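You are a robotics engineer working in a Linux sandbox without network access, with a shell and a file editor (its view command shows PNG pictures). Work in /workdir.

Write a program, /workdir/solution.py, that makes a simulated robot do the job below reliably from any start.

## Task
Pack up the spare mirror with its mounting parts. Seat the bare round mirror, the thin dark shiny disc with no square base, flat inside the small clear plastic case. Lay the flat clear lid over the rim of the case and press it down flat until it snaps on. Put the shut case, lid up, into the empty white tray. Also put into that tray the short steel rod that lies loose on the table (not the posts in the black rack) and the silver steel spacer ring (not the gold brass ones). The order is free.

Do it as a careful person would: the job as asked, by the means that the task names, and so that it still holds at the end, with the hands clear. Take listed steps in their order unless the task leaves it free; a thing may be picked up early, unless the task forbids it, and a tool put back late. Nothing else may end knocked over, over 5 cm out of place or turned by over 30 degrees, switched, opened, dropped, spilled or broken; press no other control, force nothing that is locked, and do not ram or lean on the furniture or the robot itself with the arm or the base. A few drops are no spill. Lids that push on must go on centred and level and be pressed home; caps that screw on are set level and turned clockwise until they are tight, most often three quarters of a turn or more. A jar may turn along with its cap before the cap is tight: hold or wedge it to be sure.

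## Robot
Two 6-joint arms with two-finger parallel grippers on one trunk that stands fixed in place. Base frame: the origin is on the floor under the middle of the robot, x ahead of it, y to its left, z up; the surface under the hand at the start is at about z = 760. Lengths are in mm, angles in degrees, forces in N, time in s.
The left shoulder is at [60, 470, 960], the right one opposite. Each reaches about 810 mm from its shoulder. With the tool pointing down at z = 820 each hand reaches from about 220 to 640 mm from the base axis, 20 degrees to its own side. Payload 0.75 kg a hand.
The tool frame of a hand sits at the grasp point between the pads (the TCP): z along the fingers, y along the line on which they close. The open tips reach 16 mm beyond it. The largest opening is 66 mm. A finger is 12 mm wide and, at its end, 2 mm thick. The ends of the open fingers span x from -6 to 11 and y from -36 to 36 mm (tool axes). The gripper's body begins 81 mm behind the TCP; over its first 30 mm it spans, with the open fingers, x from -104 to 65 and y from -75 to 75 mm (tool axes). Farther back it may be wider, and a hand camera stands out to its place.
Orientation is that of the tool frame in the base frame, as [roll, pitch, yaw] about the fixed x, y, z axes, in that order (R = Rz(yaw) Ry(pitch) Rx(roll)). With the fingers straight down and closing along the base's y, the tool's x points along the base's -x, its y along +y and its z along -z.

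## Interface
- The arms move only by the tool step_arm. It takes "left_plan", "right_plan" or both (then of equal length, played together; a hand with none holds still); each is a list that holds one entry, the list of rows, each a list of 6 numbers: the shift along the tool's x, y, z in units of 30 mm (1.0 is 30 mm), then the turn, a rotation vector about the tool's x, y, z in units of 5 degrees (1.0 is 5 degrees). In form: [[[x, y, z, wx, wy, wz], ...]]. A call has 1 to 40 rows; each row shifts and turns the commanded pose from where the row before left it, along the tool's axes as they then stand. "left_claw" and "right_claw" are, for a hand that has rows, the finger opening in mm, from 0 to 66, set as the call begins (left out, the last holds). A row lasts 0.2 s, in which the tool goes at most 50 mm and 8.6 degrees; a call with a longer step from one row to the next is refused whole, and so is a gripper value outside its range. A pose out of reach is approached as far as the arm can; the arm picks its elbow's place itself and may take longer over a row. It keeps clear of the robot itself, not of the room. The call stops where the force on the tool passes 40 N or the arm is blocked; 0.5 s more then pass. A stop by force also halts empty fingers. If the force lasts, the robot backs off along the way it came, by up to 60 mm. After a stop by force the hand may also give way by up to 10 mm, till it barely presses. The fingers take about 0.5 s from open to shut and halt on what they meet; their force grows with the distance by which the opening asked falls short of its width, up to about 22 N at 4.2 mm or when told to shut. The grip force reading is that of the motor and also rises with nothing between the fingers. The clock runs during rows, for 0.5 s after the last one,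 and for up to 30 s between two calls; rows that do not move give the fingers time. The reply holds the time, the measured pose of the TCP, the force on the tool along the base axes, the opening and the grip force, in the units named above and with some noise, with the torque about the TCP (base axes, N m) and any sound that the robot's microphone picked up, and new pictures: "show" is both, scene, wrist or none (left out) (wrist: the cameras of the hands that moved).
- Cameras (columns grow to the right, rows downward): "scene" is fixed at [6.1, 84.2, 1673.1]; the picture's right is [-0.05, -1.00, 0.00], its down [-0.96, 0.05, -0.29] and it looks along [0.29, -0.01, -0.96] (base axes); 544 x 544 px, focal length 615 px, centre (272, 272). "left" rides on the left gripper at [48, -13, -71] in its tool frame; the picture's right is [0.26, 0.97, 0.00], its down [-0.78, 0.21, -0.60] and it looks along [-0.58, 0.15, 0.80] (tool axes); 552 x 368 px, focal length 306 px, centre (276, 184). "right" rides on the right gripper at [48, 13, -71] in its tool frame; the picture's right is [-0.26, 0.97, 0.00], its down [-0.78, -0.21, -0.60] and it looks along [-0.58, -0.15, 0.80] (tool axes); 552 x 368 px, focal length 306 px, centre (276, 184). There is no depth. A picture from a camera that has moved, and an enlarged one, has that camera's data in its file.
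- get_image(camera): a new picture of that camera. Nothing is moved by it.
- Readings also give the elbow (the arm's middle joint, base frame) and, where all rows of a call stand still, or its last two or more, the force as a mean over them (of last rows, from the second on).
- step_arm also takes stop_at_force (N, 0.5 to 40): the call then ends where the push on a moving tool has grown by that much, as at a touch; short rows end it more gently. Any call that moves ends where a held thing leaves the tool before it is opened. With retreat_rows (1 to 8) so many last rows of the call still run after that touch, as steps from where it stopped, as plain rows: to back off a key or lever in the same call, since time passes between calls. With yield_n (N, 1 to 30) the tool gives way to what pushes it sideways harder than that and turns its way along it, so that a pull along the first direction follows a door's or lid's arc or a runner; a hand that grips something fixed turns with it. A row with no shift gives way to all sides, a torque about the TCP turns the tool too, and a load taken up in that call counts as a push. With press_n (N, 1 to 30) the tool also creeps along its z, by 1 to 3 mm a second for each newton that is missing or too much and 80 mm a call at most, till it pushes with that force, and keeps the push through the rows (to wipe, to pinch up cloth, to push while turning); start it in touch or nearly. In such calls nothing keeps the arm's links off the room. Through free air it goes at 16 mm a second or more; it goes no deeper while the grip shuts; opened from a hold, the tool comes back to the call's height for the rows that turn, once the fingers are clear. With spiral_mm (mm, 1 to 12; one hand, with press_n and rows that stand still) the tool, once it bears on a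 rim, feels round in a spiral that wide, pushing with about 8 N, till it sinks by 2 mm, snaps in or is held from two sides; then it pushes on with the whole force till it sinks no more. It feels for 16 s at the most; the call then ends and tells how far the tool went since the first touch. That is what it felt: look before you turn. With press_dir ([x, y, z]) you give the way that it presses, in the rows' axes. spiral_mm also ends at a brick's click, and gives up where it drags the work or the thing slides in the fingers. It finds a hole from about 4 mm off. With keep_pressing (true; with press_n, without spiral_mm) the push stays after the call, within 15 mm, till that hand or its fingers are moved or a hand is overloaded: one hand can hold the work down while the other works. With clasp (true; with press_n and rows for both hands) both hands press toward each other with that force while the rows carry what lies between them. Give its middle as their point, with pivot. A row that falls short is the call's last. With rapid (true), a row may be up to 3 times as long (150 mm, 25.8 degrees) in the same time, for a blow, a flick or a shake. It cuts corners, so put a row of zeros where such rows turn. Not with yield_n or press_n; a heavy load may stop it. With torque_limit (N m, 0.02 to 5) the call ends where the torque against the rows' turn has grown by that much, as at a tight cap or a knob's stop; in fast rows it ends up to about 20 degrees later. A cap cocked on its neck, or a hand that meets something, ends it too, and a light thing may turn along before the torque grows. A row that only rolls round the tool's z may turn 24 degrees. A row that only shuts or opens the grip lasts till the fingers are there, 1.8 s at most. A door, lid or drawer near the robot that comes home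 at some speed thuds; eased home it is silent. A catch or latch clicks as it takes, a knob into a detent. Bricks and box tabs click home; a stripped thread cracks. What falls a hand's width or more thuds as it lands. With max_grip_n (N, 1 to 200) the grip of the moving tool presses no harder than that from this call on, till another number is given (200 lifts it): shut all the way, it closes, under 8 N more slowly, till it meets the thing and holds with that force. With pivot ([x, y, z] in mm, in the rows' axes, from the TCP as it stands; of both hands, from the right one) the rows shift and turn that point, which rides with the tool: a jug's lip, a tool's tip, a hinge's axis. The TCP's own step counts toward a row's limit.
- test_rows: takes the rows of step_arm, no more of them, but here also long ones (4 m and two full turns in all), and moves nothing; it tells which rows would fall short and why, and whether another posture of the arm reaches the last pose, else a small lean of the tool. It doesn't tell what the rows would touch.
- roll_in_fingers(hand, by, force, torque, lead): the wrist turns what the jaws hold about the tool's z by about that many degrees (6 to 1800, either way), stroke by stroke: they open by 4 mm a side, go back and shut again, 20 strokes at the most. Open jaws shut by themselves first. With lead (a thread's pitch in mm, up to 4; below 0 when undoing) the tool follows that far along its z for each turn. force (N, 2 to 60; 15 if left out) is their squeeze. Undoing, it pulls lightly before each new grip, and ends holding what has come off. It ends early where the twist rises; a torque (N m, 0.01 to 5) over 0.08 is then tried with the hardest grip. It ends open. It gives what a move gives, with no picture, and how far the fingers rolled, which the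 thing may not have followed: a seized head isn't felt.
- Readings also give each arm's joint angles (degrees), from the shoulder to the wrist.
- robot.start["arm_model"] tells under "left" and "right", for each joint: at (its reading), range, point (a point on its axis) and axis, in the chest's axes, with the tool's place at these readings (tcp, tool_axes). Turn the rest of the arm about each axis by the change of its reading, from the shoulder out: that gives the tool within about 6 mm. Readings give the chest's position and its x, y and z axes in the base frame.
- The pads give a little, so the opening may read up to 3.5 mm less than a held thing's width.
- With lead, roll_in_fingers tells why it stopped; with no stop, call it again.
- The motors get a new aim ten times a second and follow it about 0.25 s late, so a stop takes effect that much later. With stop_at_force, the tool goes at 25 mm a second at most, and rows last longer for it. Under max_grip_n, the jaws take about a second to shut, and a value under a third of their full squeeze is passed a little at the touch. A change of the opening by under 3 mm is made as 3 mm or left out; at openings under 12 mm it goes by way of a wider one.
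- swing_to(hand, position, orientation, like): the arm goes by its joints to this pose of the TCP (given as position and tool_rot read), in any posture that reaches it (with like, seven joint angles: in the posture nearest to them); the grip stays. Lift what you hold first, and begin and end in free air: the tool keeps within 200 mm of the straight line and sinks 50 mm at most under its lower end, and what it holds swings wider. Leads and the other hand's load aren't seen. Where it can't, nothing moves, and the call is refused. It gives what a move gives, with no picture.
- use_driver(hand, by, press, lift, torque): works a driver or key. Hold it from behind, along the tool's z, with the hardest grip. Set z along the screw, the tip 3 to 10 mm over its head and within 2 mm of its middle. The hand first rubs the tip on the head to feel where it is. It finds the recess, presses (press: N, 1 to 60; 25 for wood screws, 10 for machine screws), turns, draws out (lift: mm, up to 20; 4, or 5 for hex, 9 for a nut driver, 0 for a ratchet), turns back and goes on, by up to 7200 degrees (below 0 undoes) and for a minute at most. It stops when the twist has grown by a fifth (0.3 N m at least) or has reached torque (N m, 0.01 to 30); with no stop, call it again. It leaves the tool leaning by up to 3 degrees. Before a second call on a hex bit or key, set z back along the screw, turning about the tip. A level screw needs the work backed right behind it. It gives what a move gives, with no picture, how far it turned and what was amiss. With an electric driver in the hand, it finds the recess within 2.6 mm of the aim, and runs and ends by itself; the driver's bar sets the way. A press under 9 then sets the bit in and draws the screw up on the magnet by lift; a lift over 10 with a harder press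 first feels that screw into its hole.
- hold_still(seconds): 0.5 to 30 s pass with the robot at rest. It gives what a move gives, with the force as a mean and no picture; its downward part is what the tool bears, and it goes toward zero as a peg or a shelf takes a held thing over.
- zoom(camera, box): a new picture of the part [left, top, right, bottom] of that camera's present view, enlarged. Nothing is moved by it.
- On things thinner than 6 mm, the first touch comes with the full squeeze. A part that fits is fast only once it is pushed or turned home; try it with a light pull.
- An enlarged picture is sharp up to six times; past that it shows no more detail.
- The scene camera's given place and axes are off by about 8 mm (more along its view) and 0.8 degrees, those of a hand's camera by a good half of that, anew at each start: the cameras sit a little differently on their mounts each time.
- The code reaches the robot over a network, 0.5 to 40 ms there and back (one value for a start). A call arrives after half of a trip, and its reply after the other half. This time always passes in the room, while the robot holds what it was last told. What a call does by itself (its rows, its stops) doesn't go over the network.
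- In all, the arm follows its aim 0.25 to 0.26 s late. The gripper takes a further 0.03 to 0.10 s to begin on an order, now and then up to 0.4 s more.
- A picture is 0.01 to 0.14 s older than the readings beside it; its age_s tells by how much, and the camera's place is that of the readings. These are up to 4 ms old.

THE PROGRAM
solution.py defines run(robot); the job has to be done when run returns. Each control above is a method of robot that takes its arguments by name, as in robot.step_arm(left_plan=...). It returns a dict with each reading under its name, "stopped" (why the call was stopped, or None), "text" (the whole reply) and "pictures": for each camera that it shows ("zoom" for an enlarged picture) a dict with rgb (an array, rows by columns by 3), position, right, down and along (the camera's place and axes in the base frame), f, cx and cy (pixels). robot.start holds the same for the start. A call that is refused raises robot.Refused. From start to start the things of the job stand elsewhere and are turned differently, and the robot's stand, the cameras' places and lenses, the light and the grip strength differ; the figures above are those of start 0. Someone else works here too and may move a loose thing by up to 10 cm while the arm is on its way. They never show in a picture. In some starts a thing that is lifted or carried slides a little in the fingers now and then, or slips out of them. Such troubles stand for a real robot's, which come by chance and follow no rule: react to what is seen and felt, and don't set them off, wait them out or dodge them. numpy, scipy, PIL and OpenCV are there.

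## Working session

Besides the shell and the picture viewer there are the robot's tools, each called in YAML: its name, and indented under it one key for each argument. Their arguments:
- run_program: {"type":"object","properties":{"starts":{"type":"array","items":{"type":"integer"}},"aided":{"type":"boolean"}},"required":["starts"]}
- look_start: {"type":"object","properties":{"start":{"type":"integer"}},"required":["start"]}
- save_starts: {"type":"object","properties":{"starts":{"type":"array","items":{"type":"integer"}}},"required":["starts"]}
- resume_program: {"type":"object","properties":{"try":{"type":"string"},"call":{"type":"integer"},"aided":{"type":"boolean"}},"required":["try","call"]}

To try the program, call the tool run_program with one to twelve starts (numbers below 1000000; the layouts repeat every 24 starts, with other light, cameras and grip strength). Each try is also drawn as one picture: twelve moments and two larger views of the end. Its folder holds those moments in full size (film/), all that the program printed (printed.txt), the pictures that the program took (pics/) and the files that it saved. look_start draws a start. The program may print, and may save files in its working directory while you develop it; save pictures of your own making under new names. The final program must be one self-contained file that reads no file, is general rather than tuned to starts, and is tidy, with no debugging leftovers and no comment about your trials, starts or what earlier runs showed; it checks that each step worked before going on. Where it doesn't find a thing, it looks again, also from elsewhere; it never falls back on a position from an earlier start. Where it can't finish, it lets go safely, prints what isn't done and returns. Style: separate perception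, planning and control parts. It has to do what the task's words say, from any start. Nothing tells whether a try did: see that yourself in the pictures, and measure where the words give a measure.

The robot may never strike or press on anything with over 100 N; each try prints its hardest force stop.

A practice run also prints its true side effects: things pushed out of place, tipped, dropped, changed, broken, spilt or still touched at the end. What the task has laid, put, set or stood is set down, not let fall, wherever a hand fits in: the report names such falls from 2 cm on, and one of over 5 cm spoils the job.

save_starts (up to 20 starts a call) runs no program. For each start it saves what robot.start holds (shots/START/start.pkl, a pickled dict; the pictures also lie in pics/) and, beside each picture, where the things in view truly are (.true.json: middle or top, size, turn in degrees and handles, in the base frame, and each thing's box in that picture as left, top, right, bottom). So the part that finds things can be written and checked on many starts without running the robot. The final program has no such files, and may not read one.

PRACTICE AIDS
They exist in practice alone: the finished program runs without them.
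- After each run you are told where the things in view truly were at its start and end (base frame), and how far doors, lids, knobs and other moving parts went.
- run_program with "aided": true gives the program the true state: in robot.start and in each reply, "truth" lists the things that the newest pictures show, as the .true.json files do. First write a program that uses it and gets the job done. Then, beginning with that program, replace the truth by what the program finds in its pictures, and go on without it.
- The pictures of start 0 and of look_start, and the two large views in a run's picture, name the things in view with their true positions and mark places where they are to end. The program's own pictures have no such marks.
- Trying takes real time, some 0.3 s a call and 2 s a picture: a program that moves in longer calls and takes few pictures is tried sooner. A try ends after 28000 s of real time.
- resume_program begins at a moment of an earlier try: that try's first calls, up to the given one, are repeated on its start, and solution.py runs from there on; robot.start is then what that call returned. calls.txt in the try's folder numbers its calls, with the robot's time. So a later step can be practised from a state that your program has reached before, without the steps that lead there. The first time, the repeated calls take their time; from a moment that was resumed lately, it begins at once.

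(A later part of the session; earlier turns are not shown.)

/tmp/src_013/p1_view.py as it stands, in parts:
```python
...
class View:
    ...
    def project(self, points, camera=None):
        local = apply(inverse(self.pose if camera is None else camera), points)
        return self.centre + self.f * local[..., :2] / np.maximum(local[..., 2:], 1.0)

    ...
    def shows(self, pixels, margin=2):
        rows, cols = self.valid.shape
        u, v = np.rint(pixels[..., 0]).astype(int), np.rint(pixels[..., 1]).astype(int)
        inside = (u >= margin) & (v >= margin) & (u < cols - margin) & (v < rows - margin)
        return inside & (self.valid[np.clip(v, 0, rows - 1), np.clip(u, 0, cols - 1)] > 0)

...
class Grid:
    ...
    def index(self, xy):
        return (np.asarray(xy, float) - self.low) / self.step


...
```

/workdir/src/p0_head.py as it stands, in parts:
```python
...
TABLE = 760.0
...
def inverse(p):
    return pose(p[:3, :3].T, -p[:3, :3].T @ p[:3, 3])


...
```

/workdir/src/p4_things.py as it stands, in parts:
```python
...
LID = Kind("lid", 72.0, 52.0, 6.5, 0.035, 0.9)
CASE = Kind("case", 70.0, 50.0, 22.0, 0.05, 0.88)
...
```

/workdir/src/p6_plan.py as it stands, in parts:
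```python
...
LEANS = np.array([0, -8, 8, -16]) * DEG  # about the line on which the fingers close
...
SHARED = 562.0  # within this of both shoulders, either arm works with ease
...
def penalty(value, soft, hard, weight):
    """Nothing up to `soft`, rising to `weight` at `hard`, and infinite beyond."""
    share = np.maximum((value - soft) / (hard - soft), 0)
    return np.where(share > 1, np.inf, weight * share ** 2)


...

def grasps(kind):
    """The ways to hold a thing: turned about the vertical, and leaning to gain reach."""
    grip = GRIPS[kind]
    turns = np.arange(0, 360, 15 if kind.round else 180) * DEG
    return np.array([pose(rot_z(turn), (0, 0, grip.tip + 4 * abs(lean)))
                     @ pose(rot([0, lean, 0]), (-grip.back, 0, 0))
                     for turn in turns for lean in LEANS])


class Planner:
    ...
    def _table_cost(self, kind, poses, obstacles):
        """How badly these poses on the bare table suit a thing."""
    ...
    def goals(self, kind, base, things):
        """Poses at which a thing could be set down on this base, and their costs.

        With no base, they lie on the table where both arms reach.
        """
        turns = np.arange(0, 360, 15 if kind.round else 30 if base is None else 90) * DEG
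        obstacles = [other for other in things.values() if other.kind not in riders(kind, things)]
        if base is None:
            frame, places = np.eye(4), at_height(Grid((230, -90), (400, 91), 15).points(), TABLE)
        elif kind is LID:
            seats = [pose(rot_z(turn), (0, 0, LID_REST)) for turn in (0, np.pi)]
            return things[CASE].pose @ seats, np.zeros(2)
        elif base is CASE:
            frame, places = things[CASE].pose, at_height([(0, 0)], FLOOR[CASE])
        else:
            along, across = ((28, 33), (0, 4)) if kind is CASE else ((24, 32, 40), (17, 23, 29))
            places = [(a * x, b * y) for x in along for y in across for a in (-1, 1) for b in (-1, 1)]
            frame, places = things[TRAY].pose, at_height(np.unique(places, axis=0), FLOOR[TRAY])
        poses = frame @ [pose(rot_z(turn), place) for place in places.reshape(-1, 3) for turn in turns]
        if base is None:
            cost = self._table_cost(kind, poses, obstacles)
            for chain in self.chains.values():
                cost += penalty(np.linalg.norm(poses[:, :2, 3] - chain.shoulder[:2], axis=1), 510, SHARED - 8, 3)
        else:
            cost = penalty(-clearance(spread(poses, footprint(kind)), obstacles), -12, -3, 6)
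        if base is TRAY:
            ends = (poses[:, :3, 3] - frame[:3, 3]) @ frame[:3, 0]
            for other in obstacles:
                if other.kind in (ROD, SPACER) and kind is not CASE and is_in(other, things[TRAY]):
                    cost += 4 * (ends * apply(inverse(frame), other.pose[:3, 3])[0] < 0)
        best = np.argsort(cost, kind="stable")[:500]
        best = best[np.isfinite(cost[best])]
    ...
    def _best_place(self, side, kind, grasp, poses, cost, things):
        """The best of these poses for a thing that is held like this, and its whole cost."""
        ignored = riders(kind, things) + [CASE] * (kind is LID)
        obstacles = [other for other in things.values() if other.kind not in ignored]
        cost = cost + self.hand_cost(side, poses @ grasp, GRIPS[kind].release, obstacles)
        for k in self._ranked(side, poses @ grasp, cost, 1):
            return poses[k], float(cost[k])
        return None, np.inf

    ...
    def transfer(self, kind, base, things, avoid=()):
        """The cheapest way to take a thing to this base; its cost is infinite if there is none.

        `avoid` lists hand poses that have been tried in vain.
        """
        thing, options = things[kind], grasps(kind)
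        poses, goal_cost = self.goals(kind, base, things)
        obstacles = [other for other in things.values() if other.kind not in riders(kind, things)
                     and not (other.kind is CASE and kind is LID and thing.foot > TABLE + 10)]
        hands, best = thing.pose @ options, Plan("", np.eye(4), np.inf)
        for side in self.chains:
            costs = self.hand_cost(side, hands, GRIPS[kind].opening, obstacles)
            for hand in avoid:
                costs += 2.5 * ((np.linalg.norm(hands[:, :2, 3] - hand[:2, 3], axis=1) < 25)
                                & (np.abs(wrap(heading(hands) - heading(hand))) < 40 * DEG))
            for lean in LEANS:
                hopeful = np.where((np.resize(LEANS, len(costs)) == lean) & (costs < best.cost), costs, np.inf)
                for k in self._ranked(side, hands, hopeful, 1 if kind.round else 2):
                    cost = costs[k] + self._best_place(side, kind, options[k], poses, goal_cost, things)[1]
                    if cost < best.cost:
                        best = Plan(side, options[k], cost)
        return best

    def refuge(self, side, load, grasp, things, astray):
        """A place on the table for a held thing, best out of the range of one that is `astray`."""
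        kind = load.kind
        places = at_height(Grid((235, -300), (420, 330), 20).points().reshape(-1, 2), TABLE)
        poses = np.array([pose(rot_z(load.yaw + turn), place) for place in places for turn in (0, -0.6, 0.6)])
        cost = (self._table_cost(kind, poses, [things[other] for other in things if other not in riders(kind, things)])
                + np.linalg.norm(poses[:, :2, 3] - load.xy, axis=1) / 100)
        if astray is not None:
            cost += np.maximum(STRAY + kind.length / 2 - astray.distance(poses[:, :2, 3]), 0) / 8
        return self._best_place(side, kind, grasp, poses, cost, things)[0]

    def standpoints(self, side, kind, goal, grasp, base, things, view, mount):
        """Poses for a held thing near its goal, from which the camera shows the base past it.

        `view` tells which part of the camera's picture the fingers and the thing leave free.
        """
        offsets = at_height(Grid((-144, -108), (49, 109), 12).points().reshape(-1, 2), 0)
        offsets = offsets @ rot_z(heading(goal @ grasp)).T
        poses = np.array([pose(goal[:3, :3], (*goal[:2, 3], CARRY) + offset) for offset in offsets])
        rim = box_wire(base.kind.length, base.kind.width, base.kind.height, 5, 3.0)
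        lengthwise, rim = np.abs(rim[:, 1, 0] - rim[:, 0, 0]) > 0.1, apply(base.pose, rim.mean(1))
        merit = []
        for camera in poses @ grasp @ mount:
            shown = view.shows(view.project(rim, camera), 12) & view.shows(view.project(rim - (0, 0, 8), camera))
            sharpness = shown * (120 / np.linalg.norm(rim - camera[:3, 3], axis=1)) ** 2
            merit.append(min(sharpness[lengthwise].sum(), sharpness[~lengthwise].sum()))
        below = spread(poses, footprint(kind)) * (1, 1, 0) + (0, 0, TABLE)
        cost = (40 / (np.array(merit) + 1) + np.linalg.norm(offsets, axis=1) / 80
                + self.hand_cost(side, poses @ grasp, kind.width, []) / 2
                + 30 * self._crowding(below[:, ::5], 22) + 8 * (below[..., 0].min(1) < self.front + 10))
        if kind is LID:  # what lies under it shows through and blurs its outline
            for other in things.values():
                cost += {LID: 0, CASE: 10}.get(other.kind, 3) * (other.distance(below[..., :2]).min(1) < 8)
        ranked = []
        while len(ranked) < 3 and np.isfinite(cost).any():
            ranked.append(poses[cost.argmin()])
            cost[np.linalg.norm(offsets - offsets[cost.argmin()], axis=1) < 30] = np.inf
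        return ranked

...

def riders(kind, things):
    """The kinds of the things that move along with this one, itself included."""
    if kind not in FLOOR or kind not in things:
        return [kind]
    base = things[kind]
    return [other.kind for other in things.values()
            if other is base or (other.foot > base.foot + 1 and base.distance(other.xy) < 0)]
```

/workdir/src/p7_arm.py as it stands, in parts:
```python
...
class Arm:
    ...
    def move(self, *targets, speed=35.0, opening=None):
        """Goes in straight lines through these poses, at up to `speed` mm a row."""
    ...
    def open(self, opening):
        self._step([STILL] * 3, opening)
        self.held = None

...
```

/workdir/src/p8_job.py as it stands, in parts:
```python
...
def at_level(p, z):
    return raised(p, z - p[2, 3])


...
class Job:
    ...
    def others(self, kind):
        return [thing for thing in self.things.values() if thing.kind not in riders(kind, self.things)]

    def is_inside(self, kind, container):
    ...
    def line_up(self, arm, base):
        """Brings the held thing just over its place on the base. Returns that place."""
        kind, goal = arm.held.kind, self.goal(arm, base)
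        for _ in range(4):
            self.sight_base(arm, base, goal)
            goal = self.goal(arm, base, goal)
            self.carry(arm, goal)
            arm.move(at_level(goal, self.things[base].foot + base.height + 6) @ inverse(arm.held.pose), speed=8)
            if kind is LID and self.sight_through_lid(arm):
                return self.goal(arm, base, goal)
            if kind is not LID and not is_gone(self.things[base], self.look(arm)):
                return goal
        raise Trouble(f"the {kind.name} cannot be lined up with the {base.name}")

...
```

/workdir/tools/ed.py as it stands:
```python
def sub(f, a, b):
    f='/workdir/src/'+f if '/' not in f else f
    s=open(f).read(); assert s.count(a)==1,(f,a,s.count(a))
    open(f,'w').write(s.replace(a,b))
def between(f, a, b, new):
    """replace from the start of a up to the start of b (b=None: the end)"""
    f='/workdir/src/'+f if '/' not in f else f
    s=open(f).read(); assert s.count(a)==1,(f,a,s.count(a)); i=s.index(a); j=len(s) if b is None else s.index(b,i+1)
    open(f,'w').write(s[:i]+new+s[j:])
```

```bash
cd /workdir; cat > /tmp/e3.py <<'E'
exec(open('/workdir/tools/ed.py').read())
P='p6_plan.py'
sub(P,'''                cost += penalty(np.linalg.norm(poses[:, :2, 3] - chain.shoulder[:2], axis=1), 510, SHARED - 8, 3)
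''','''                reach = np.linalg.norm(poses[:, :2, 3] - chain.shoulder[:2], axis=1)
                cost += penalty(reach, 510, SHARED - 8, 3)
''')
sub(P,'''                hopeful = np.where((np.resize(LEANS, len(costs)) == lean) & (costs < best.cost), costs, np.inf)
''','''                hopeful = np.where((leans == lean) & (costs < best.cost), costs, np.inf)
''')
sub(P,'''        thing, options = things[kind], grasps(kind)
''','''        thing, options = things[kind], grasps(kind)
        leans = np.resize(LEANS, len(options))
''')
sub(P,'''        obstacles = [other for other in things.values() if other.kind not in riders(kind, things)
                     and not (other.kind is CASE and kind is LID and thing.foot > TABLE + 10)]
''','''        obstacles = [other for other in apart_from(kind, things)
                     if not (other.kind is CASE and kind is LID and thing.foot > TABLE + 10)]
''')
sub(P,'''        obstacles = [other for other in things.values() if other.kind not in riders(kind, things)]
''','''        obstacles = apart_from(kind, things)
''')
sub(P,'''        ignored = riders(kind, things) + [CASE] * (kind is LID)
        obstacles = [other for other in things.values() if other.kind not in ignored]
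''','''        obstacles = [other for other in apart_from(kind, things) if (kind, other.kind) != (LID, CASE)]
''')
sub(P,'''        cost = (self._table_cost(kind, poses, [things[other] for other in things if other not in riders(kind, things)])
''','''        cost = (self._table_cost(kind, poses, apart_from(kind, things))
''')
sub(P,'''            shown = view.shows(view.project(rim, camera), 12) & view.shows(view.project(rim - (0, 0, 8), camera))
''','''            shown = (view.shows(view.project(rim, camera), 12)
                     & view.shows(view.project(rim - (0, 0, 8), camera)))
''')
s=open('/workdir/src/'+P).read()
i=s.index('\n\ndef riders(kind, things):'); r=s[i:]; s=s[:i]
r+='''

def apart_from(kind, things):
    """The things that stay where they are when this one is moved."""
    return [other for other in things.values() if other.kind not in riders(kind, things)]
'''
j=s.index('\n\ndef grasps(kind):')
open('/workdir/src/'+P,'w').write(s[:j]+r+s[j:])
J='p8_job.py'
sub(J,'''        return [thing for thing in self.things.values() if thing.kind not in riders(kind, self.things)]
''','''        return apart_from(kind, self.things)
''')
sub(J,'''            arm.move(at_level(goal, self.things[base].foot + base.height + 6) @ inverse(arm.held.pose), speed=8)
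''','''            over_rim = at_level(goal, self.things[base].foot + base.height + 6)
            arm.move(over_rim @ inverse(arm.held.pose), speed=8)
''')
E
python3 /tmp/e3.py; sed -n 55,85p src/p6_plan.py; python3 /tmp/p1.py 2>&1 | tail -2;  tools/build.sh exp/dev.py
```

```text
    for other in obstacles:
        gap, share = other.distance(points[..., :2]), (points[..., 2] - other.foot) / other.kind.height
        if other.kind in WALL:
            gap = np.maximum(gap, -gap - WALL[other.kind] - TAPER[other.kind] * (1 - share))
        least = np.minimum(least, np.where(share < 1.1, gap, 50).min(1))
    return least


def is_in(thing, container):
    """True if a thing's whole footprint lies within the container."""
    return bool(container.distance(apply(thing.pose, footprint(thing.kind))[:, :2]).max() < 0)


def riders(kind, things):
    """The kinds of the things that move along with this one, itself included."""
    if kind not in FLOOR or kind not in things:
        return [kind]
    base = things[kind]
    return [other.kind for other in things.values()
            if other is base or (other.foot > base.foot + 1 and base.distance(other.xy) < 0)]


def apart_from(kind, things):
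    """The things that stay where they are when this one is moved."""
    return [other for other in things.values() if other.kind not in riders(kind, things)]


def grasps(kind):
    """The ways to hold a thing: turned about the vertical, and leaning to gain reach."""
    grip = GRIPS[kind]
    turns = np.arange(0, 360, 15 if kind.round else 180) * DEG
22 | cas l 18.2 h50>-60 @290,0 | mir r 2.3 h12>30 | lid r 1.0 h90>-60 | cas l 1.2 h-60>-88 | spa l 2.9 h-37>32 | rod l 4.5 h-49>2 1.0s
23 | cas r 1.9 h90>-0 @275,0 | mir r 3.5 h-66>90 | lid r 0.9 h90>-0 | cas l 0.9 h-0>-62 | spa l 0.0 h-44>28 | rod l 11.9 h-67>28 L 1.0s
2017 solution.py
```

run_program:
  starts: [96,97,98,99,100,101,102,103,104,105,106,107]

```text
start 96: the program ran to its end; ended at 296 s after 186 calls; force stops 0; side effects: none; picture: runs/025_start96/film.png
truly, at the start (base frame, mm): round mirror middle [259.0, -66.0, 763.0], turned -166.0 degrees; edge case top [337.0, 15.0, 764.0], turned -5.0 degrees; clear optics case middle [337.0, 15.0, 771.0], turned -5.0 degrees; drying tray top [353.0, 292.0, 761.0], turned -178.0 degrees; steel post middle [357.0, 162.0, 766.0], turned 91.0 degrees; drying tray middle [353.0, 292.0, 769.0], turned -178.0 degrees; steel spacer middle [225.0, 101.0, 765.0], turned -66.0 degrees; lid middle [535.0, 385.0, 943.0], turned -90.0 degrees; deionised water bottle middle [535.0, 385.0, 854.0], turned -90.0 degrees; long optical post middle [510.0, -20.0, 803.0], turned -90.0 degrees; short optical post middle [510.0, -60.0, 791.0], turned -90.0 degrees; optics case lid middle [350.0, -140.0, 763.0], turned -90.0 degrees; lab beaker middle [535.0, 290.0, 807.0], turned -90.0 degrees; post rack middle [510.0, -80.0, 773.0], turned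 -90.0 degrees; thumbscrew middle [508.0, 87.0, 775.0], turned -90.0 degrees; thumbscrew middle [532.0, 64.0, 775.0], turned -90.0 degrees
truly, at the end (base frame, mm): round mirror middle [322.0, 292.0, 771.0], turned -170.0 degrees; edge case top [325.0, 291.0, 768.0], turned -87.0 degrees; clear optics case middle [325.0, 291.0, 775.0], turned -87.0 degrees; drying tray top [353.0, 292.0, 761.0], turned -178.0 degrees; steel post middle [384.0, 315.0, 770.0], turned 93.0 degrees; drying tray middle [353.0, 292.0, 769.0], turned -178.0 degrees; steel spacer middle [377.0, 276.0, 769.0], turned -63.0 degrees; optics case lid middle [325.0, 291.0, 787.0], turned 92.0 degrees; deionised water bottle middle [535.0, 385.0, 854.0], turned -90.0 degrees; waveplate lever middle [564.0, -429.0, 854.0], turned to -0.0 degrees (shut 0.0, open 46.0); cured mirror middle [483.0, -400.0, 768.0], turned -98.0 degrees; hex key middle [485.0, -540.0, 762.0], turned -90.0 degrees; upper mirror knob middle [517.0, -232.0, 862.0], turned to 0.0 degrees (shut 0.0, open 120.0); filter wheel middle [584.0, -618.0, 845.0], turned to 0.0 degrees (shut 0.0, open 270.0); lab beaker middle [535.0, 290.0, 807.0], turned -90.0 degrees; beam shutter middle [560.0, -692.0, 865.0], slid to 0.0 (shut 0.0, open 25.0)
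truly, parts that move: waveplate lever turns from 0 (shut) to 46 (open) degrees: -0 at the start, -0 to -0 on the way, -0 at the end; upper mirror knob turns from 0 (shut) to 120 (open) degrees: 0 at the start, 0 to 0 on the way, 0 at the end; lower mirror knob turns from 0 (shut) to 120 (open) degrees: 0 at the start, 0 to 0 on the way, 0 at the end; filter wheel turns from 0 (shut) to 270 (open) degrees: 0 at the start, 0 to 0 on the way, 0 at the end; beam shutter slides from 0 (shut) to 25 (open) mm: 0 at the start, 0 to 0 on the way, 0 at the end
#41 the mirror is not where it was
#186 the job is done
calls 186 pics 64 cpu 21

start 97: the program ran to its end; ended at 274 s after 180 calls; force stops 0; side effects: none; picture: runs/025_start97/film.png
truly, at the start (base frame, mm): round mirror middle [229.0, -42.0, 763.0], turned 43.0 degrees; edge case top [318.0, -22.0, 764.0], turned -25.0 degrees; clear optics case middle [318.0, -22.0, 771.0], turned -25.0 degrees; drying tray top [281.0, 209.0, 761.0], turned -121.0 degrees; steel post middle [416.0, 19.0, 766.0], turned -70.0 degrees; drying tray middle [281.0, 209.0, 769.0], turned -121.0 degrees; steel spacer middle [340.0, 49.0, 765.0], turned 122.0 degrees; optics case lid middle [350.0, -140.0, 763.0], turned -90.0 degrees; lid middle [520.0, 210.0, 810.0], turned -90.0 degrees; long optical post middle [510.0, -20.0, 803.0], turned -90.0 degrees; short optical post middle [510.0, -60.0, 791.0], turned -90.0 degrees; upper mirror knob middle [517.0, -232.0, 862.0], turned to 0.0 degrees (shut 0.0, open 120.0); post rack middle [510.0, -80.0, 773.0], turned -90.0 degrees; crystal jar middle [520.0, 210.0, 786.0], turned -90.0 degrees; lower mirror knob middle [541.0, -208.0, 828.0],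 turned to 0.0 degrees (shut 0.0, open 120.0); thumbscrew middle [508.0, 133.0, 775.0], turned -90.0 degrees
truly, at the end (base frame, mm): round mirror middle [296.0, 233.0, 771.0], turned 102.0 degrees; edge case top [295.0, 233.0, 768.0], turned -31.0 degrees; clear optics case middle [295.0, 233.0, 775.0], turned -31.0 degrees; drying tray top [281.0, 209.0, 761.0], turned -121.0 degrees; steel post middle [244.0, 193.0, 770.0], turned -31.0 degrees; drying tray middle [281.0, 209.0, 769.0], turned -121.0 degrees; steel spacer middle [275.0, 166.0, 769.0], turned 136.0 degrees; waveplate lever middle [564.0, -429.0, 854.0], turned to -0.0 degrees (shut 0.0, open 46.0); cured mirror middle [483.0, -400.0, 768.0], turned -98.0 degrees; hex key middle [485.0, -540.0, 762.0], turned -90.0 degrees; upper mirror knob middle [517.0, -232.0, 862.0], turned to 0.0 degrees (shut 0.0, open 120.0); optics case lid middle [295.0, 233.0, 787.0], turned 149.0 degrees; filter wheel middle [584.0, -618.0, 845.0], turned to 0.0 degrees (shut 0.0, open 270.0); lab beaker middle [535.0, 290.0, 807.0], turned -90.0 degrees; lower mirror knob middle [541.0, -208.0, 828.0], turned to 0.0 degrees (shut 0.0, open 120.0); lid middle [520.0, 210.0, 810.0], turned -90.0 degrees
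truly, parts that move: upper mirror knob turns from 0 (shut) to 120 (open) degrees: 0 at the start, 0 to 0 on the way, 0 at the end; lower mirror knob turns from 0 (shut) to 120 (open) degrees: 0 at the start, 0 to 0 on the way, 0 at the end; waveplate lever turns from 0 (shut) to 46 (open) degrees: -0 at the start, -0 to -0 on the way, -0 at the end; filter wheel turns from 0 (shut) to 270 (open) degrees: 0 at the start, 0 to 0 on the way, 0 at the end
#180 the job is done
calls 180 pics 54 cpu 16

start 98: the program ran to its end; ended at 406 s after 242 calls; force stops 0; side effects: none; picture: runs/025_start98/film.png
truly, at the start (base frame, mm): round mirror middle [229.0, -107.0, 763.0], turned -37.0 degrees; edge case top [339.0, 78.0, 764.0], turned -126.0 degrees; clear optics case middle [339.0, 78.0, 771.0], turned -126.0 degrees; drying tray top [392.0, 219.0, 761.0], turned 86.0 degrees; steel post middle [448.0, -49.0, 766.0], turned -60.0 degrees; drying tray middle [392.0, 219.0, 769.0], turned 86.0 degrees; steel spacer middle [278.0, 3.0, 765.0], turned 41.0 degrees; lid middle [520.0, 210.0, 810.0], turned -90.0 degrees; lid middle [535.0, 385.0, 943.0], turned -90.0 degrees; crystal jar middle [520.0, 210.0, 786.0], turned -90.0 degrees; lab beaker middle [535.0, 290.0, 807.0], turned -90.0 degrees; thumbscrew middle [508.0, 133.0, 775.0], turned -90.0 degrees; thumbscrew middle [508.0, 87.0, 775.0], turned -90.0 degrees; deionised water bottle middle [535.0, 385.0, 854.0], turned -90.0 degrees; thumbscrew middle [532.0, 110.0, 775.0], turned -90.0 degrees; screw tray middle [520.0, 100.0, 771.0], turned -90.0 degrees
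truly, at the end (base frame, mm): round mirror middle [392.0, 245.0, 771.0], turned 45.0 degrees; edge case top [394.0, 247.0, 768.0], turned 175.0 degrees; clear optics case middle [394.0, 247.0, 775.0], turned 175.0 degrees; drying tray top [392.0, 219.0, 761.0], turned 86.0 degrees; steel post middle [413.0, 185.0, 770.0], turned -4.0 degrees; drying tray middle [392.0, 219.0, 769.0], turned 86.0 degrees; steel spacer middle [373.0, 188.0, 769.0], turned -157.0 degrees; waveplate lever middle [564.0, -429.0, 854.0], turned to -0.0 degrees (shut 0.0, open 46.0); cured mirror middle [483.0, -400.0, 768.0], turned -98.0 degrees; hex key middle [485.0, -540.0, 762.0], turned -90.0 degrees; upper mirror knob middle [517.0, -232.0, 862.0], turned to 0.0 degrees (shut 0.0, open 120.0); optics case lid middle [394.0, 247.0, 787.0], turned 176.0 degrees; filter wheel middle [584.0, -618.0, 845.0], turned to 0.0 degrees (shut 0.0, open 270.0); beam shutter middle [560.0, -692.0, 865.0], slid to 0.0 (shut 0.0, open 25.0); lab beaker middle [535.0, 290.0, 807.0], turned -90.0 degrees; lower mirror knob middle [541.0, -208.0, 828.0], turned to 0.0 degrees (shut 0.0, open 120.0)
truly, parts that move: upper mirror knob turns from 0 (shut) to 120 (open) degrees: 0 at the start, 0 to 0 on the way, 0 at the end; lower mirror knob turns from 0 (shut) to 120 (open) degrees: 0 at the start, 0 to 0 on the way, 0 at the end; waveplate lever turns from 0 (shut) to 46 (open) degrees: -0 at the start, -0 to -0 on the way, -0 at the end; filter wheel turns from 0 (shut) to 270 (open) degrees: 0 at the start, 0 to 0 on the way, 0 at the end; beam shutter slides from 0 (shut) to 25 (open) mm: 0 at the start, 0 to 0 on the way, 0 at the end
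#129 the left arm was stopped: stopped in row 10 (left hand): the held thing left the tool; the commanded pose is now the measured one
#146 the spacer ring is not where it was
#242 the job is done
calls 242 pics 79 cpu 25

start 99: the program ran to its end; ended at 270 s after 173 calls; force stops 0; side effects: none; picture: runs/025_start99/film.png
truly, at the start (base frame, mm): round mirror middle [258.0, -41.0, 763.0], turned 148.0 degrees; edge case top [386.0, -26.0, 764.0], turned -102.0 degrees; clear optics case middle [386.0, -26.0, 771.0], turned -102.0 degrees; drying tray top [327.0, 306.0, 761.0], turned 64.0 degrees; steel post middle [456.0, 186.0, 766.0], turned 174.0 degrees; drying tray middle [327.0, 306.0, 769.0], turned 64.0 degrees; steel spacer middle [349.0, 55.0, 765.0], turned 172.0 degrees; optics case lid middle [350.0, -140.0, 763.0], turned -90.0 degrees; long optical post middle [510.0, -20.0, 803.0], turned -90.0 degrees; short optical post middle [510.0, -60.0, 791.0], turned -90.0 degrees; lid middle [535.0, 385.0, 943.0], turned -90.0 degrees; post rack middle [510.0, -80.0, 773.0], turned -90.0 degrees; thumbscrew middle [508.0, 87.0, 775.0], turned -90.0 degrees; upper mirror knob middle [517.0, -232.0, 862.0], turned to 0.0 degrees (shut 0.0, open 120.0); lid middle [520.0, 210.0, 810.0], turned -90.0 degrees; thumbscrew middle [532.0, 64.0, 775.0], turned -90.0 degrees
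truly, at the end (base frame, mm): round mirror middle [340.0, 331.0, 771.0], turned 152.0 degrees; edge case top [338.0, 331.0, 768.0], turned 154.0 degrees; clear optics case middle [338.0, 331.0, 775.0], turned 154.0 degrees; drying tray top [327.0, 306.0, 761.0], turned 64.0 degrees; steel post middle [337.0, 264.0, 770.0], turned 154.0 degrees; drying tray middle [327.0, 306.0, 769.0], turned 64.0 degrees; steel spacer middle [295.0, 277.0, 769.0], turned -154.0 degrees; lid middle [535.0, 385.0, 943.0], turned -90.0 degrees; optics case lid middle [338.0, 331.0, 787.0], turned 155.0 degrees; waveplate lever middle [564.0, -429.0, 854.0], turned to -0.0 degrees (shut 0.0, open 46.0); deionised water bottle middle [535.0, 385.0, 854.0], turned -90.0 degrees; cured mirror middle [483.0, -400.0, 768.0], turned -98.0 degrees; hex key middle [485.0, -540.0, 762.0], turned -90.0 degrees; upper mirror knob middle [517.0, -232.0, 862.0], turned to 0.0 degrees (shut 0.0, open 120.0); filter wheel middle [584.0, -618.0, 845.0], turned to 0.0 degrees (shut 0.0, open 270.0); lab beaker middle [535.0, 290.0, 807.0], turned -90.0 degrees
truly, parts that move: upper mirror knob turns from 0 (shut) to 120 (open) degrees: 0 at the start, 0 to 0 on the way, 0 at the end; lower mirror knob turns from 0 (shut) to 120 (open) degrees: 0 at the start, 0 to 0 on the way, 0 at the end; waveplate lever turns from 0 (shut) to 46 (open) degrees: -0 at the start, -0 to -0 on the way, -0 at the end; filter wheel turns from 0 (shut) to 270 (open) degrees: 0 at the start, 0 to 0 on the way, 0 at the end
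#173 the job is done
calls 173 pics 56 cpu 18

start 100: the program ran to its end; ended at 270 s after 172 calls; force stops 0; side effects: none; picture: runs/025_start100/film.png
truly, at the start (base frame, mm): round mirror middle [225.0, -63.0, 763.0], turned -105.0 degrees; edge case top [378.0, -26.0, 764.0], turned -163.0 degrees; clear optics case middle [378.0, -26.0, 771.0], turned -163.0 degrees; drying tray top [393.0, 250.0, 761.0], turned 12.0 degrees; steel post middle [293.0, 143.0, 766.0], turned -174.0 degrees; drying tray middle [393.0, 250.0, 769.0], turned 12.0 degrees; steel spacer middle [391.0, 133.0, 765.0], turned -174.0 degrees; lid middle [535.0, 385.0, 943.0], turned -90.0 degrees; optics case lid middle [350.0, -140.0, 763.0], turned -90.0 degrees; long optical post middle [510.0, -20.0, 803.0], turned -90.0 degrees; short optical post middle [510.0, -60.0, 791.0], turned -90.0 degrees; lid middle [520.0, 210.0, 810.0], turned -90.0 degrees; post rack middle [510.0, -80.0, 773.0], turned -90.0 degrees; deionised water bottle middle [535.0, 385.0, 854.0], turned -90.0 degrees; lab beaker middle [535.0, 290.0, 807.0], turned -90.0 degrees; thumbscrew middle [508.0, 87.0, 775.0], turned -90.0 degrees
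truly, at the end (base frame, mm): round mirror middle [368.0, 242.0, 771.0], turned -107.0 degrees; edge case top [368.0, 243.0, 768.0], turned 102.0 degrees; clear optics case middle [368.0, 243.0, 775.0], turned 102.0 degrees; drying tray top [393.0, 250.0, 761.0], turned 12.0 degrees; steel post middle [431.0, 230.0, 770.0], turned -78.0 degrees; drying tray middle [393.0, 250.0, 769.0], turned 12.0 degrees; steel spacer middle [423.0, 272.0, 769.0], turned 169.0 degrees; deionised water bottle middle [535.0, 385.0, 854.0], turned -90.0 degrees; waveplate lever middle [564.0, -429.0, 854.0], turned to -0.0 degrees (shut 0.0, open 46.0); cured mirror middle [483.0, -400.0, 768.0], turned -98.0 degrees; hex key middle [485.0, -540.0, 762.0], turned -90.0 degrees; optics case lid middle [368.0, 243.0, 787.0], turned 102.0 degrees; upper mirror knob middle [517.0, -232.0, 862.0], turned to 0.0 degrees (shut 0.0, open 120.0); filter wheel middle [584.0, -618.0, 845.0], turned to 0.0 degrees (shut 0.0, open 270.0); lab beaker middle [535.0, 290.0, 807.0], turned -90.0 degrees; beam shutter middle [560.0, -692.0, 865.0], slid to 0.0 (shut 0.0, open 25.0)
truly, parts that move: lower mirror knob turns from 0 (shut) to 120 (open) degrees: 0 at the start, 0 to 0 on the way, 0 at the end; upper mirror knob turns from 0 (shut) to 120 (open) degrees: 0 at the start, 0 to 0 on the way, 0 at the end; waveplate lever turns from 0 (shut) to 46 (open) degrees: -0 at the start, -0 to -0 on the way, -0 at the end; filter wheel turns from 0 (shut) to 270 (open) degrees: 0 at the start, 0 to 0 on the way, 0 at the end; beam shutter slides from 0 (shut) to 25 (open) mm: 0 at the start, 0 to 0 on the way, 0 at the end
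#172 the job is done
calls 172 pics 55 cpu 19

start 101: the program ran to its end; ended at 258 s after 170 calls; force stops 0; side effects: none; picture: runs/025_start101/film.png
truly, at the start (base frame, mm): round mirror middle [317.0, -63.0, 763.0], turned 11.0 degrees; edge case top [404.0, -46.0, 764.0], turned 67.0 degrees; clear optics case middle [404.0, -46.0, 771.0], turned 67.0 degrees; drying tray top [362.0, 221.0, 761.0], turned 158.0 degrees; steel post middle [352.0, 60.0, 766.0], turned -100.0 degrees; drying tray middle [362.0, 221.0, 769.0], turned 158.0 degrees; steel spacer middle [280.0, 62.0, 765.0], turned 27.0 degrees; lid middle [535.0, 385.0, 943.0], turned -90.0 degrees; lid middle [520.0, 210.0, 810.0], turned -90.0 degrees; deionised water bottle middle [535.0, 385.0, 854.0], turned -90.0 degrees; lab beaker middle [535.0, 290.0, 807.0], turned -90.0 degrees; crystal jar middle [520.0, 210.0, 786.0], turned -90.0 degrees; optics case lid middle [350.0, -140.0, 763.0], turned -90.0 degrees; upper mirror knob middle [517.0, -232.0, 862.0], turned to 0.0 degrees (shut 0.0, open 120.0); thumbscrew middle [508.0, 133.0, 775.0], turned -90.0 degrees; lower mirror knob middle [541.0, -208.0, 828.0], turned to 0.0 degrees (shut 0.0, open 120.0)
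truly, at the end (base frame, mm): round mirror middle [337.0, 231.0, 771.0], turned 27.0 degrees; edge case top [337.0, 231.0, 768.0], turned 68.0 degrees; clear optics case middle [337.0, 231.0, 775.0], turned 68.0 degrees; drying tray top [362.0, 221.0, 761.0], turned 158.0 degrees; steel post middle [326.0, 162.0, 766.0], turned -109.0 degrees; drying tray middle [362.0, 221.0, 769.0], turned 158.0 degrees; steel spacer middle [391.0, 227.0, 769.0], turned -1.0 degrees; waveplate lever middle [564.0, -428.0, 854.0], turned to -0.0 degrees (shut 0.0, open 46.0); cured mirror middle [483.0, -400.0, 768.0], turned -98.0 degrees; hex key middle [485.0, -540.0, 762.0], turned -90.0 degrees; optics case lid middle [337.0, 231.0, 787.0], turned -112.0 degrees; upper mirror knob middle [517.0, -232.0, 862.0], turned to 0.0 degrees (shut 0.0, open 120.0); filter wheel middle [584.0, -618.0, 845.0], turned to 0.0 degrees (shut 0.0, open 270.0); lab beaker middle [535.0, 290.0, 807.0], turned -90.0 degrees; beam shutter middle [560.0, -692.0, 865.0], slid to 0.0 (shut 0.0, open 25.0); lower mirror knob middle [541.0, -208.0, 828.0], turned to 0.0 degrees (shut 0.0, open 120.0)
truly, parts that move: upper mirror knob turns from 0 (shut) to 120 (open) degrees: 0 at the start, 0 to 0 on the way, 0 at the end; lower mirror knob turns from 0 (shut) to 120 (open) degrees: 0 at the start, 0 to 0 on the way, 0 at the end; waveplate lever turns from 0 (shut) to 46 (open) degrees: -0 at the start, -0 to -0 on the way, -0 at the end; filter wheel turns from 0 (shut) to 270 (open) degrees: 0 at the start, 0 to 0 on the way, 0 at the end; beam shutter slides from 0 (shut) to 25 (open) mm: 0 at the start, 0 to 0 on the way, 0 at the end
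#157 the left arm was stopped: stopped in row 11 (left hand): the held thing left the tool; the commanded pose is now the measured one
#170 the rod is not in the tray
calls 170 pics 53 cpu 16

start 102: the program ran to its end; ended at 276 s after 175 calls; force stops 0; side effects: none; picture: runs/025_start102/film.png
truly, at the start (base frame, mm): round mirror middle [293.0, -100.0, 763.0], turned 147.0 degrees; edge case top [424.0, -81.0, 764.0], turned -93.0 degrees; clear optics case middle [424.0, -81.0, 771.0], turned -93.0 degrees; drying tray top [380.0, 182.0, 761.0], turned 168.0 degrees; steel post middle [357.0, 80.0, 766.0], turned 104.0 degrees; drying tray middle [380.0, 182.0, 769.0], turned 168.0 degrees; steel spacer middle [291.0, 23.0, 765.0], turned 114.0 degrees; optics case lid middle [350.0, -140.0, 763.0], turned -90.0 degrees; upper mirror knob middle [517.0, -232.0, 862.0], turned to 0.0 degrees (shut 0.0, open 120.0); long optical post middle [510.0, -20.0, 803.0], turned -90.0 degrees; short optical post middle [510.0, -60.0, 791.0], turned -90.0 degrees; lid middle [520.0, 210.0, 810.0], turned -90.0 degrees; lower mirror knob middle [541.0, -208.0, 828.0], turned to 0.0 degrees (shut 0.0, open 120.0); post rack middle [510.0, -80.0, 773.0], turned -90.0 degrees; thumbscrew middle [508.0, 133.0, 775.0], turned -90.0 degrees; thumbscrew middle [508.0, 87.0, 775.0], turned -90.0 degrees
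truly, at the end (base frame, mm): round mirror middle [354.0, 185.0, 771.0], turned 0.0 degrees; edge case top [353.0, 185.0, 768.0], turned -102.0 degrees; clear optics case middle [353.0, 185.0, 775.0], turned -102.0 degrees; drying tray top [379.0, 178.0, 761.0], turned 168.0 degrees; steel post middle [414.0, 193.0, 770.0], turned 78.0 degrees; drying tray middle [379.0, 178.0, 769.0], turned 168.0 degrees; steel spacer middle [399.0, 158.0, 769.0], turned 84.0 degrees; waveplate lever middle [564.0, -428.0, 854.0], turned to -0.0 degrees (shut 0.0, open 46.0); cured mirror middle [483.0, -400.0, 768.0], turned -98.0 degrees; deionised water bottle middle [535.0, 385.0, 854.0], turned -90.0 degrees; hex key middle [485.0, -540.0, 762.0], turned -90.0 degrees; filter wheel middle [584.0, -618.0, 845.0], turned to 0.0 degrees (shut 0.0, open 270.0); lab beaker middle [535.0, 290.0, 807.0], turned -90.0 degrees; lower mirror knob middle [541.0, -208.0, 828.0], turned to 0.0 degrees (shut 0.0, open 120.0); optics case lid middle [353.0, 185.0, 787.0], turned -101.0 degrees; lid middle [520.0, 210.0, 810.0], turned -90.0 degrees
truly, parts that move: upper mirror knob turns from 0 (shut) to 120 (open) degrees: 0 at the start, 0 to 0 on the way, 0 at the end; lower mirror knob turns from 0 (shut) to 120 (open) degrees: 0 at the start, 0 to 0 on the way, 0 at the end; waveplate lever turns from 0 (shut) to 46 (open) degrees: -0 at the start, -0 to -0 on the way, -0 at the end; filter wheel turns from 0 (shut) to 270 (open) degrees: 0 at the start, 0 to 0 on the way, 0 at the end
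#175 the job is done
calls 175 pics 55 cpu 17

start 103: the program ran to its end; ended at 334 s after 202 calls; force stops 0; side effects: none; picture: runs/025_start103/film.png
truly, at the start (base frame, mm): round mirror middle [295.0, -123.0, 763.0], turned 90.0 degrees; edge case top [354.0, -45.0, 764.0], turned 113.0 degrees; clear optics case middle [354.0, -45.0, 771.0], turned 113.0 degrees; drying tray top [369.0, 181.0, 761.0], turned -69.0 degrees; steel post middle [447.0, -119.0, 766.0], turned -117.0 degrees; drying tray middle [369.0, 181.0, 769.0], turned -69.0 degrees; steel spacer middle [275.0, -16.0, 765.0], turned -15.0 degrees; lid middle [520.0, 160.0, 810.0], turned -90.0 degrees; lab beaker middle [535.0, 240.0, 807.0], turned -90.0 degrees; crystal jar middle [520.0, 160.0, 786.0], turned -90.0 degrees; deionised water bottle middle [535.0, 335.0, 854.0], turned -90.0 degrees; thumbscrew middle [508.0, 83.0, 775.0], turned -90.0 degrees; thumbscrew middle [508.0, 37.0, 775.0], turned -90.0 degrees; thumbscrew middle [532.0, 60.0, 775.0], turned -90.0 degrees; optics case lid middle [350.0, -190.0, 763.0], turned -90.0 degrees; screw tray middle [520.0, 50.0, 771.0], turned -90.0 degrees
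truly, at the end (base frame, mm): round mirror middle [358.0, 206.0, 771.0], turned 35.0 degrees; edge case top [356.0, 207.0, 768.0], turned -159.0 degrees; clear optics case middle [356.0, 207.0, 775.0], turned -159.0 degrees; drying tray top [369.0, 181.0, 761.0], turned -69.0 degrees; steel post middle [403.0, 158.0, 770.0], turned -159.0 degrees; drying tray middle [369.0, 181.0, 769.0], turned -69.0 degrees; steel spacer middle [367.0, 138.0, 769.0], turned 52.0 degrees; waveplate lever middle [563.0, -479.0, 854.0], turned to -0.0 degrees (shut 0.0, open 46.0); cured mirror middle [483.0, -450.0, 768.0], turned -98.0 degrees; deionised water bottle middle [535.0, 335.0, 854.0], turned -90.0 degrees; upper mirror knob middle [517.0, -282.0, 862.0], turned to 0.0 degrees (shut 0.0, open 120.0); hex key middle [485.0, -590.0, 762.0], turned -90.0 degrees; optics case lid middle [356.0, 207.0, 787.0], turned -160.0 degrees; lower mirror knob middle [541.0, -258.0, 828.0], turned to 0.0 degrees (shut 0.0, open 120.0); filter wheel middle [584.0, -668.0, 845.0], turned to 0.0 degrees (shut 0.0, open 270.0); lab beaker middle [535.0, 240.0, 807.0], turned -90.0 degrees
truly, parts that move: upper mirror knob turns from 0 (shut) to 120 (open) degrees: 0 at the start, 0 to 0 on the way, 0 at the end; lower mirror knob turns from 0 (shut) to 120 (open) degrees: 0 at the start, 0 to 0 on the way, 0 at the end; waveplate lever turns from 0 (shut) to 46 (open) degrees: -0 at the start, -0 to -0 on the way, -0 at the end; filter wheel turns from 0 (shut) to 270 (open) degrees: 0 at the start, 0 to 0 on the way, 0 at the end
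#202 the job is done
calls 202 pics 57 cpu 20

start 104: the program ran to its end; ended at 358 s after 205 calls; force stops 0; side effects: none; picture: runs/025_start104/film.png
truly, at the start (base frame, mm): round mirror middle [264.0, -108.0, 763.0], turned 165.0 degrees; edge case top [345.0, 37.0, 764.0], turned 119.0 degrees; clear optics case middle [345.0, 37.0, 771.0], turned 119.0 degrees; drying tray top [331.0, 218.0, 761.0], turned 0.0 degrees; steel post middle [432.0, 52.0, 766.0], turned -62.0 degrees; drying tray middle [331.0, 218.0, 769.0], turned 0.0 degrees; steel spacer middle [239.0, 52.0, 765.0], turned 60.0 degrees; optics case lid middle [350.0, -140.0, 763.0], turned -90.0 degrees; long optical post middle [510.0, -20.0, 803.0], turned -90.0 degrees; short optical post middle [510.0, -60.0, 791.0], turned -90.0 degrees; lid middle [535.0, 385.0, 943.0], turned -90.0 degrees; post rack middle [510.0, -80.0, 773.0], turned -90.0 degrees; lid middle [520.0, 210.0, 810.0], turned -90.0 degrees; upper mirror knob middle [517.0, -232.0, 862.0], turned to 0.0 degrees (shut 0.0, open 120.0); lower mirror knob middle [541.0, -208.0, 828.0], turned to 0.0 degrees (shut 0.0, open 120.0); crystal jar middle [520.0, 210.0, 786.0], turned -90.0 degrees
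truly, at the end (base frame, mm): round mirror middle [298.0, 215.0, 771.0], turned 164.0 degrees; edge case top [297.0, 214.0, 768.0], turned 89.0 degrees; clear optics case middle [297.0, 214.0, 775.0], turned 89.0 degrees; drying tray top [331.0, 218.0, 761.0], turned 0.0 degrees; steel post middle [356.0, 189.0, 770.0], turned -90.0 degrees; drying tray middle [331.0, 218.0, 769.0], turned 0.0 degrees; steel spacer middle [364.0, 234.0, 769.0], turned 29.0 degrees; waveplate lever middle [564.0, -428.0, 854.0], turned to -0.0 degrees (shut 0.0, open 46.0); cured mirror middle [483.0, -400.0, 768.0], turned -98.0 degrees; hex key middle [485.0, -540.0, 762.0], turned -90.0 degrees; deionised water bottle middle [535.0, 385.0, 854.0], turned -90.0 degrees; upper mirror knob middle [517.0, -232.0, 862.0], turned to 0.0 degrees (shut 0.0, open 120.0); optics case lid middle [297.0, 214.0, 787.0], turned 89.0 degrees; filter wheel middle [584.0, -618.0, 845.0], turned to 0.0 degrees (shut 0.0, open 270.0); beam shutter middle [560.0, -692.0, 865.0], slid to 0.0 (shut 0.0, open 25.0); lab beaker middle [535.0, 290.0, 807.0], turned -90.0 degrees
truly, parts that move: upper mirror knob turns from 0 (shut) to 120 (open) degrees: 0 at the start, 0 to 0 on the way, 0 at the end; lower mirror knob turns from 0 (shut) to 120 (open) degrees: 0 at the start, 0 to 0 on the way, 0 at the end; waveplate lever turns from 0 (shut) to 46 (open) degrees: -0 at the start, -0 to -0 on the way, -0 at the end; filter wheel turns from 0 (shut) to 270 (open) degrees: 0 at the start, 0 to 0 on the way, 0 at the end; beam shutter slides from 0 (shut) to 25 (open) mm: 0 at the start, 0 to 0 on the way, 0 at the end
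#33 the mirror is nowhere to be seen
#205 the job is done
calls 205 pics 67 cpu 22

start 105: the program ran to its end; ended at 371 s after 231 calls; force stops 0; side effects: none; picture: runs/025_start105/film.png
truly, at the start (base frame, mm): round mirror middle [227.0, -60.0, 763.0], turned -151.0 degrees; edge case top [394.0, 38.0, 764.0], turned 70.0 degrees; clear optics case middle [394.0, 38.0, 771.0], turned 70.0 degrees; drying tray top [287.0, 187.0, 761.0], turned -39.0 degrees; steel post middle [447.0, -69.0, 766.0], turned 138.0 degrees; drying tray middle [287.0, 187.0, 769.0], turned -39.0 degrees; steel spacer middle [232.0, 11.0, 765.0], turned -46.0 degrees; lid middle [520.0, 210.0, 810.0], turned -90.0 degrees; crystal jar middle [520.0, 210.0, 786.0], turned -90.0 degrees; thumbscrew middle [508.0, 133.0, 775.0], turned -90.0 degrees; lab beaker middle [535.0, 290.0, 807.0], turned -90.0 degrees; thumbscrew middle [508.0, 87.0, 775.0], turned -90.0 degrees; screw tray middle [520.0, 100.0, 771.0], turned -90.0 degrees; thumbscrew middle [532.0, 110.0, 775.0], turned -90.0 degrees; deionised water bottle middle [535.0, 385.0, 854.0], turned -90.0 degrees; thumbscrew middle [532.0, 64.0, 775.0], turned -90.0 degrees
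truly, at the end (base frame, mm): round mirror middle [267.0, 204.0, 771.0], turned 163.0 degrees; edge case top [266.0, 204.0, 768.0], turned 51.0 degrees; clear optics case middle [266.0, 204.0, 775.0], turned 51.0 degrees; drying tray top [287.0, 187.0, 761.0], turned -39.0 degrees; steel post middle [326.0, 184.0, 770.0], turned -129.0 degrees; drying tray middle [287.0, 187.0, 769.0], turned -39.0 degrees; steel spacer middle [308.0, 147.0, 769.0], turned -84.0 degrees; waveplate lever middle [564.0, -428.0, 854.0], turned to -0.0 degrees (shut 0.0, open 46.0); cured mirror middle [483.0, -400.0, 768.0], turned -98.0 degrees; hex key middle [485.0, -540.0, 762.0], turned -90.0 degrees; upper mirror knob middle [517.0, -232.0, 862.0], turned to 0.0 degrees (shut 0.0, open 120.0); filter wheel middle [584.0, -618.0, 845.0], turned to 0.0 degrees (shut 0.0, open 270.0); optics case lid middle [266.0, 204.0, 787.0], turned -129.0 degrees; lab beaker middle [535.0, 290.0, 807.0], turned -90.0 degrees; lower mirror knob middle [541.0, -208.0, 828.0], turned to 0.0 degrees (shut 0.0, open 120.0); lid middle [520.0, 210.0, 810.0], turned -90.0 degrees
truly, parts that move: upper mirror knob turns from 0 (shut) to 120 (open) degrees: 0 at the start, 0 to 0 on the way, 0 at the end; lower mirror knob turns from 0 (shut) to 120 (open) degrees: 0 at the start, 0 to 0 on the way, 0 at the end; waveplate lever turns from 0 (shut) to 46 (open) degrees: -0 at the start, -0 to -0 on the way, -0 at the end; filter wheel turns from 0 (shut) to 270 (open) degrees: 0 at the start, 0 to 0 on the way, 0 at the end
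#180 the left arm was stopped: stopped in row 7 (left hand): the held thing left the tool; the commanded pose is now the measured one
#231 the job is done
calls 231 pics 70 cpu 21

start 106: the program ran to its end; ended at 296 s after 179 calls; force stops 0; side effects: none; picture: runs/025_start106/film.png
truly, at the start (base frame, mm): round mirror middle [227.0, -121.0, 763.0], turned -150.0 degrees; edge case top [360.0, 32.0, 764.0], turned -91.0 degrees; clear optics case middle [360.0, 32.0, 771.0], turned -91.0 degrees; drying tray top [405.0, 207.0, 761.0], turned 86.0 degrees; steel post middle [442.0, 85.0, 766.0], turned 56.0 degrees; drying tray middle [405.0, 207.0, 769.0], turned 86.0 degrees; steel spacer middle [225.0, 170.0, 765.0], turned -67.0 degrees; lid middle [535.0, 385.0, 943.0], turned -90.0 degrees; deionised water bottle middle [535.0, 385.0, 854.0], turned -90.0 degrees; lab beaker middle [535.0, 290.0, 807.0], turned -90.0 degrees; lid middle [520.0, 210.0, 810.0], turned -90.0 degrees; crystal jar middle [520.0, 210.0, 786.0], turned -90.0 degrees; optics case lid middle [350.0, -140.0, 763.0], turned -90.0 degrees; acrylic cleaner dish middle [621.0, 263.0, 772.0], turned -90.0 degrees; thumbscrew middle [508.0, 133.0, 775.0], turned -90.0 degrees; long optical post middle [510.0, -20.0, 803.0], turned -90.0 degrees
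truly, at the end (base frame, mm): round mirror middle [405.0, 236.0, 771.0], turned -66.0 degrees; edge case top [404.0, 234.0, 768.0], turned -4.0 degrees; clear optics case middle [404.0, 234.0, 775.0], turned -4.0 degrees; drying tray top [405.0, 207.0, 761.0], turned 86.0 degrees; steel post middle [408.0, 164.0, 770.0], turned 176.0 degrees; drying tray middle [405.0, 207.0, 769.0], turned 86.0 degrees; steel spacer middle [386.0, 177.0, 769.0], turned 3.0 degrees; lid middle [535.0, 385.0, 943.0], turned -90.0 degrees; waveplate lever middle [564.0, -429.0, 854.0], turned to -0.0 degrees (shut 0.0, open 46.0); deionised water bottle middle [535.0, 385.0, 854.0], turned -90.0 degrees; cured mirror middle [483.0, -400.0, 768.0], turned -98.0 degrees; hex key middle [485.0, -540.0, 762.0], turned -90.0 degrees; upper mirror knob middle [517.0, -232.0, 862.0], turned to 0.0 degrees (shut 0.0, open 120.0); optics case lid middle [404.0, 234.0, 787.0], turned 176.0 degrees; filter wheel middle [584.0, -618.0, 845.0], turned to 0.0 degrees (shut 0.0, open 270.0); lab beaker middle [535.0, 290.0, 807.0], turned -90.0 degrees
truly, parts that move: upper mirror knob turns from 0 (shut) to 120 (open) degrees: 0 at the start, 0 to 0 on the way, 0 at the end; lower mirror knob turns from 0 (shut) to 120 (open) degrees: 0 at the start, 0 to 0 on the way, 0 at the end; waveplate lever turns from 0 (shut) to 46 (open) degrees: -0 at the start, -0 to -0 on the way, -0 at the end; filter wheel turns from 0 (shut) to 270 (open) degrees: 0 at the start, 0 to 0 on the way, 0 at the end
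#168 the left arm was stopped: stopped in row 4 (left hand): the held thing left the tool; the commanded pose is now the measured one
#179 the job is done
calls 179 pics 53 cpu 18

start 107: the program ran to its end; ended at 376 s after 224 calls; force stops 0; side effects: none; picture: runs/025_start107/film.png
truly, at the start (base frame, mm): round mirror middle [254.0, -101.0, 763.0], turned 4.0 degrees; edge case top [418.0, -21.0, 764.0], turned -49.0 degrees; clear optics case middle [418.0, -21.0, 771.0], turned -49.0 degrees; drying tray top [322.0, 294.0, 761.0], turned -8.0 degrees; steel post middle [417.0, 99.0, 766.0], turned 138.0 degrees; drying tray middle [322.0, 294.0, 769.0], turned -8.0 degrees; steel spacer middle [218.0, 17.0, 765.0], turned -73.0 degrees; lid middle [535.0, 385.0, 943.0], turned -90.0 degrees; lid middle [520.0, 210.0, 810.0], turned -90.0 degrees; lab beaker middle [535.0, 290.0, 807.0], turned -90.0 degrees; crystal jar middle [520.0, 210.0, 786.0], turned -90.0 degrees; optics case lid middle [350.0, -140.0, 763.0], turned -90.0 degrees; deionised water bottle middle [535.0, 385.0, 854.0], turned -90.0 degrees; thumbscrew middle [508.0, 133.0, 775.0], turned -90.0 degrees; long optical post middle [510.0, -20.0, 803.0], turned -90.0 degrees; screw tray middle [520.0, 100.0, 771.0], turned -90.0 degrees
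truly, at the end (base frame, mm): round mirror middle [350.0, 298.0, 771.0], turned -52.0 degrees; edge case top [352.0, 289.0, 768.0], turned -99.0 degrees; clear optics case middle [352.0, 289.0, 775.0], turned -99.0 degrees; drying tray top [322.0, 294.0, 761.0], turned -8.0 degrees; steel post middle [294.0, 320.0, 770.0], turned 82.0 degrees; drying tray middle [322.0, 294.0, 769.0], turned -8.0 degrees; steel spacer middle [298.0, 281.0, 769.0], turned -37.0 degrees; optics case lid middle [352.0, 289.0, 787.0], turned 81.0 degrees; waveplate lever middle [564.0, -429.0, 854.0], turned to -0.0 degrees (shut 0.0, open 46.0); cured mirror middle [483.0, -400.0, 768.0], turned -98.0 degrees; hex key middle [485.0, -540.0, 762.0], turned -90.0 degrees; filter wheel middle [584.0, -618.0, 845.0], turned to 0.0 degrees (shut 0.0, open 270.0); beam shutter middle [560.0, -692.0, 865.0], slid to 0.0 (shut 0.0, open 25.0); lower mirror knob middle [541.0, -208.0, 828.0], turned to 0.0 degrees (shut 0.0, open 120.0); crystal jar middle [520.0, 210.0, 786.0], turned -90.0 degrees
truly, parts that move: upper mirror knob turns from 0 (shut) to 120 (open) degrees: 0 at the start, 0 to 0 on the way, 0 at the end; lower mirror knob turns from 0 (shut) to 120 (open) degrees: 0 at the start, 0 to 0 on the way, 0 at the end; filter wheel turns from 0 (shut) to 270 (open) degrees: 0 at the start, 0 to 0 on the way, 0 at the end; waveplate lever turns from 0 (shut) to 46 (open) degrees: -0 at the start, -0 to -0 on the way, -0 at the end; beam shutter slides from 0 (shut) to 25 (open) mm: 0 at the start, 0 to 0 on the way, 0 at the end
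#224 the job is done
calls 224 pics 60 cpu 22
```

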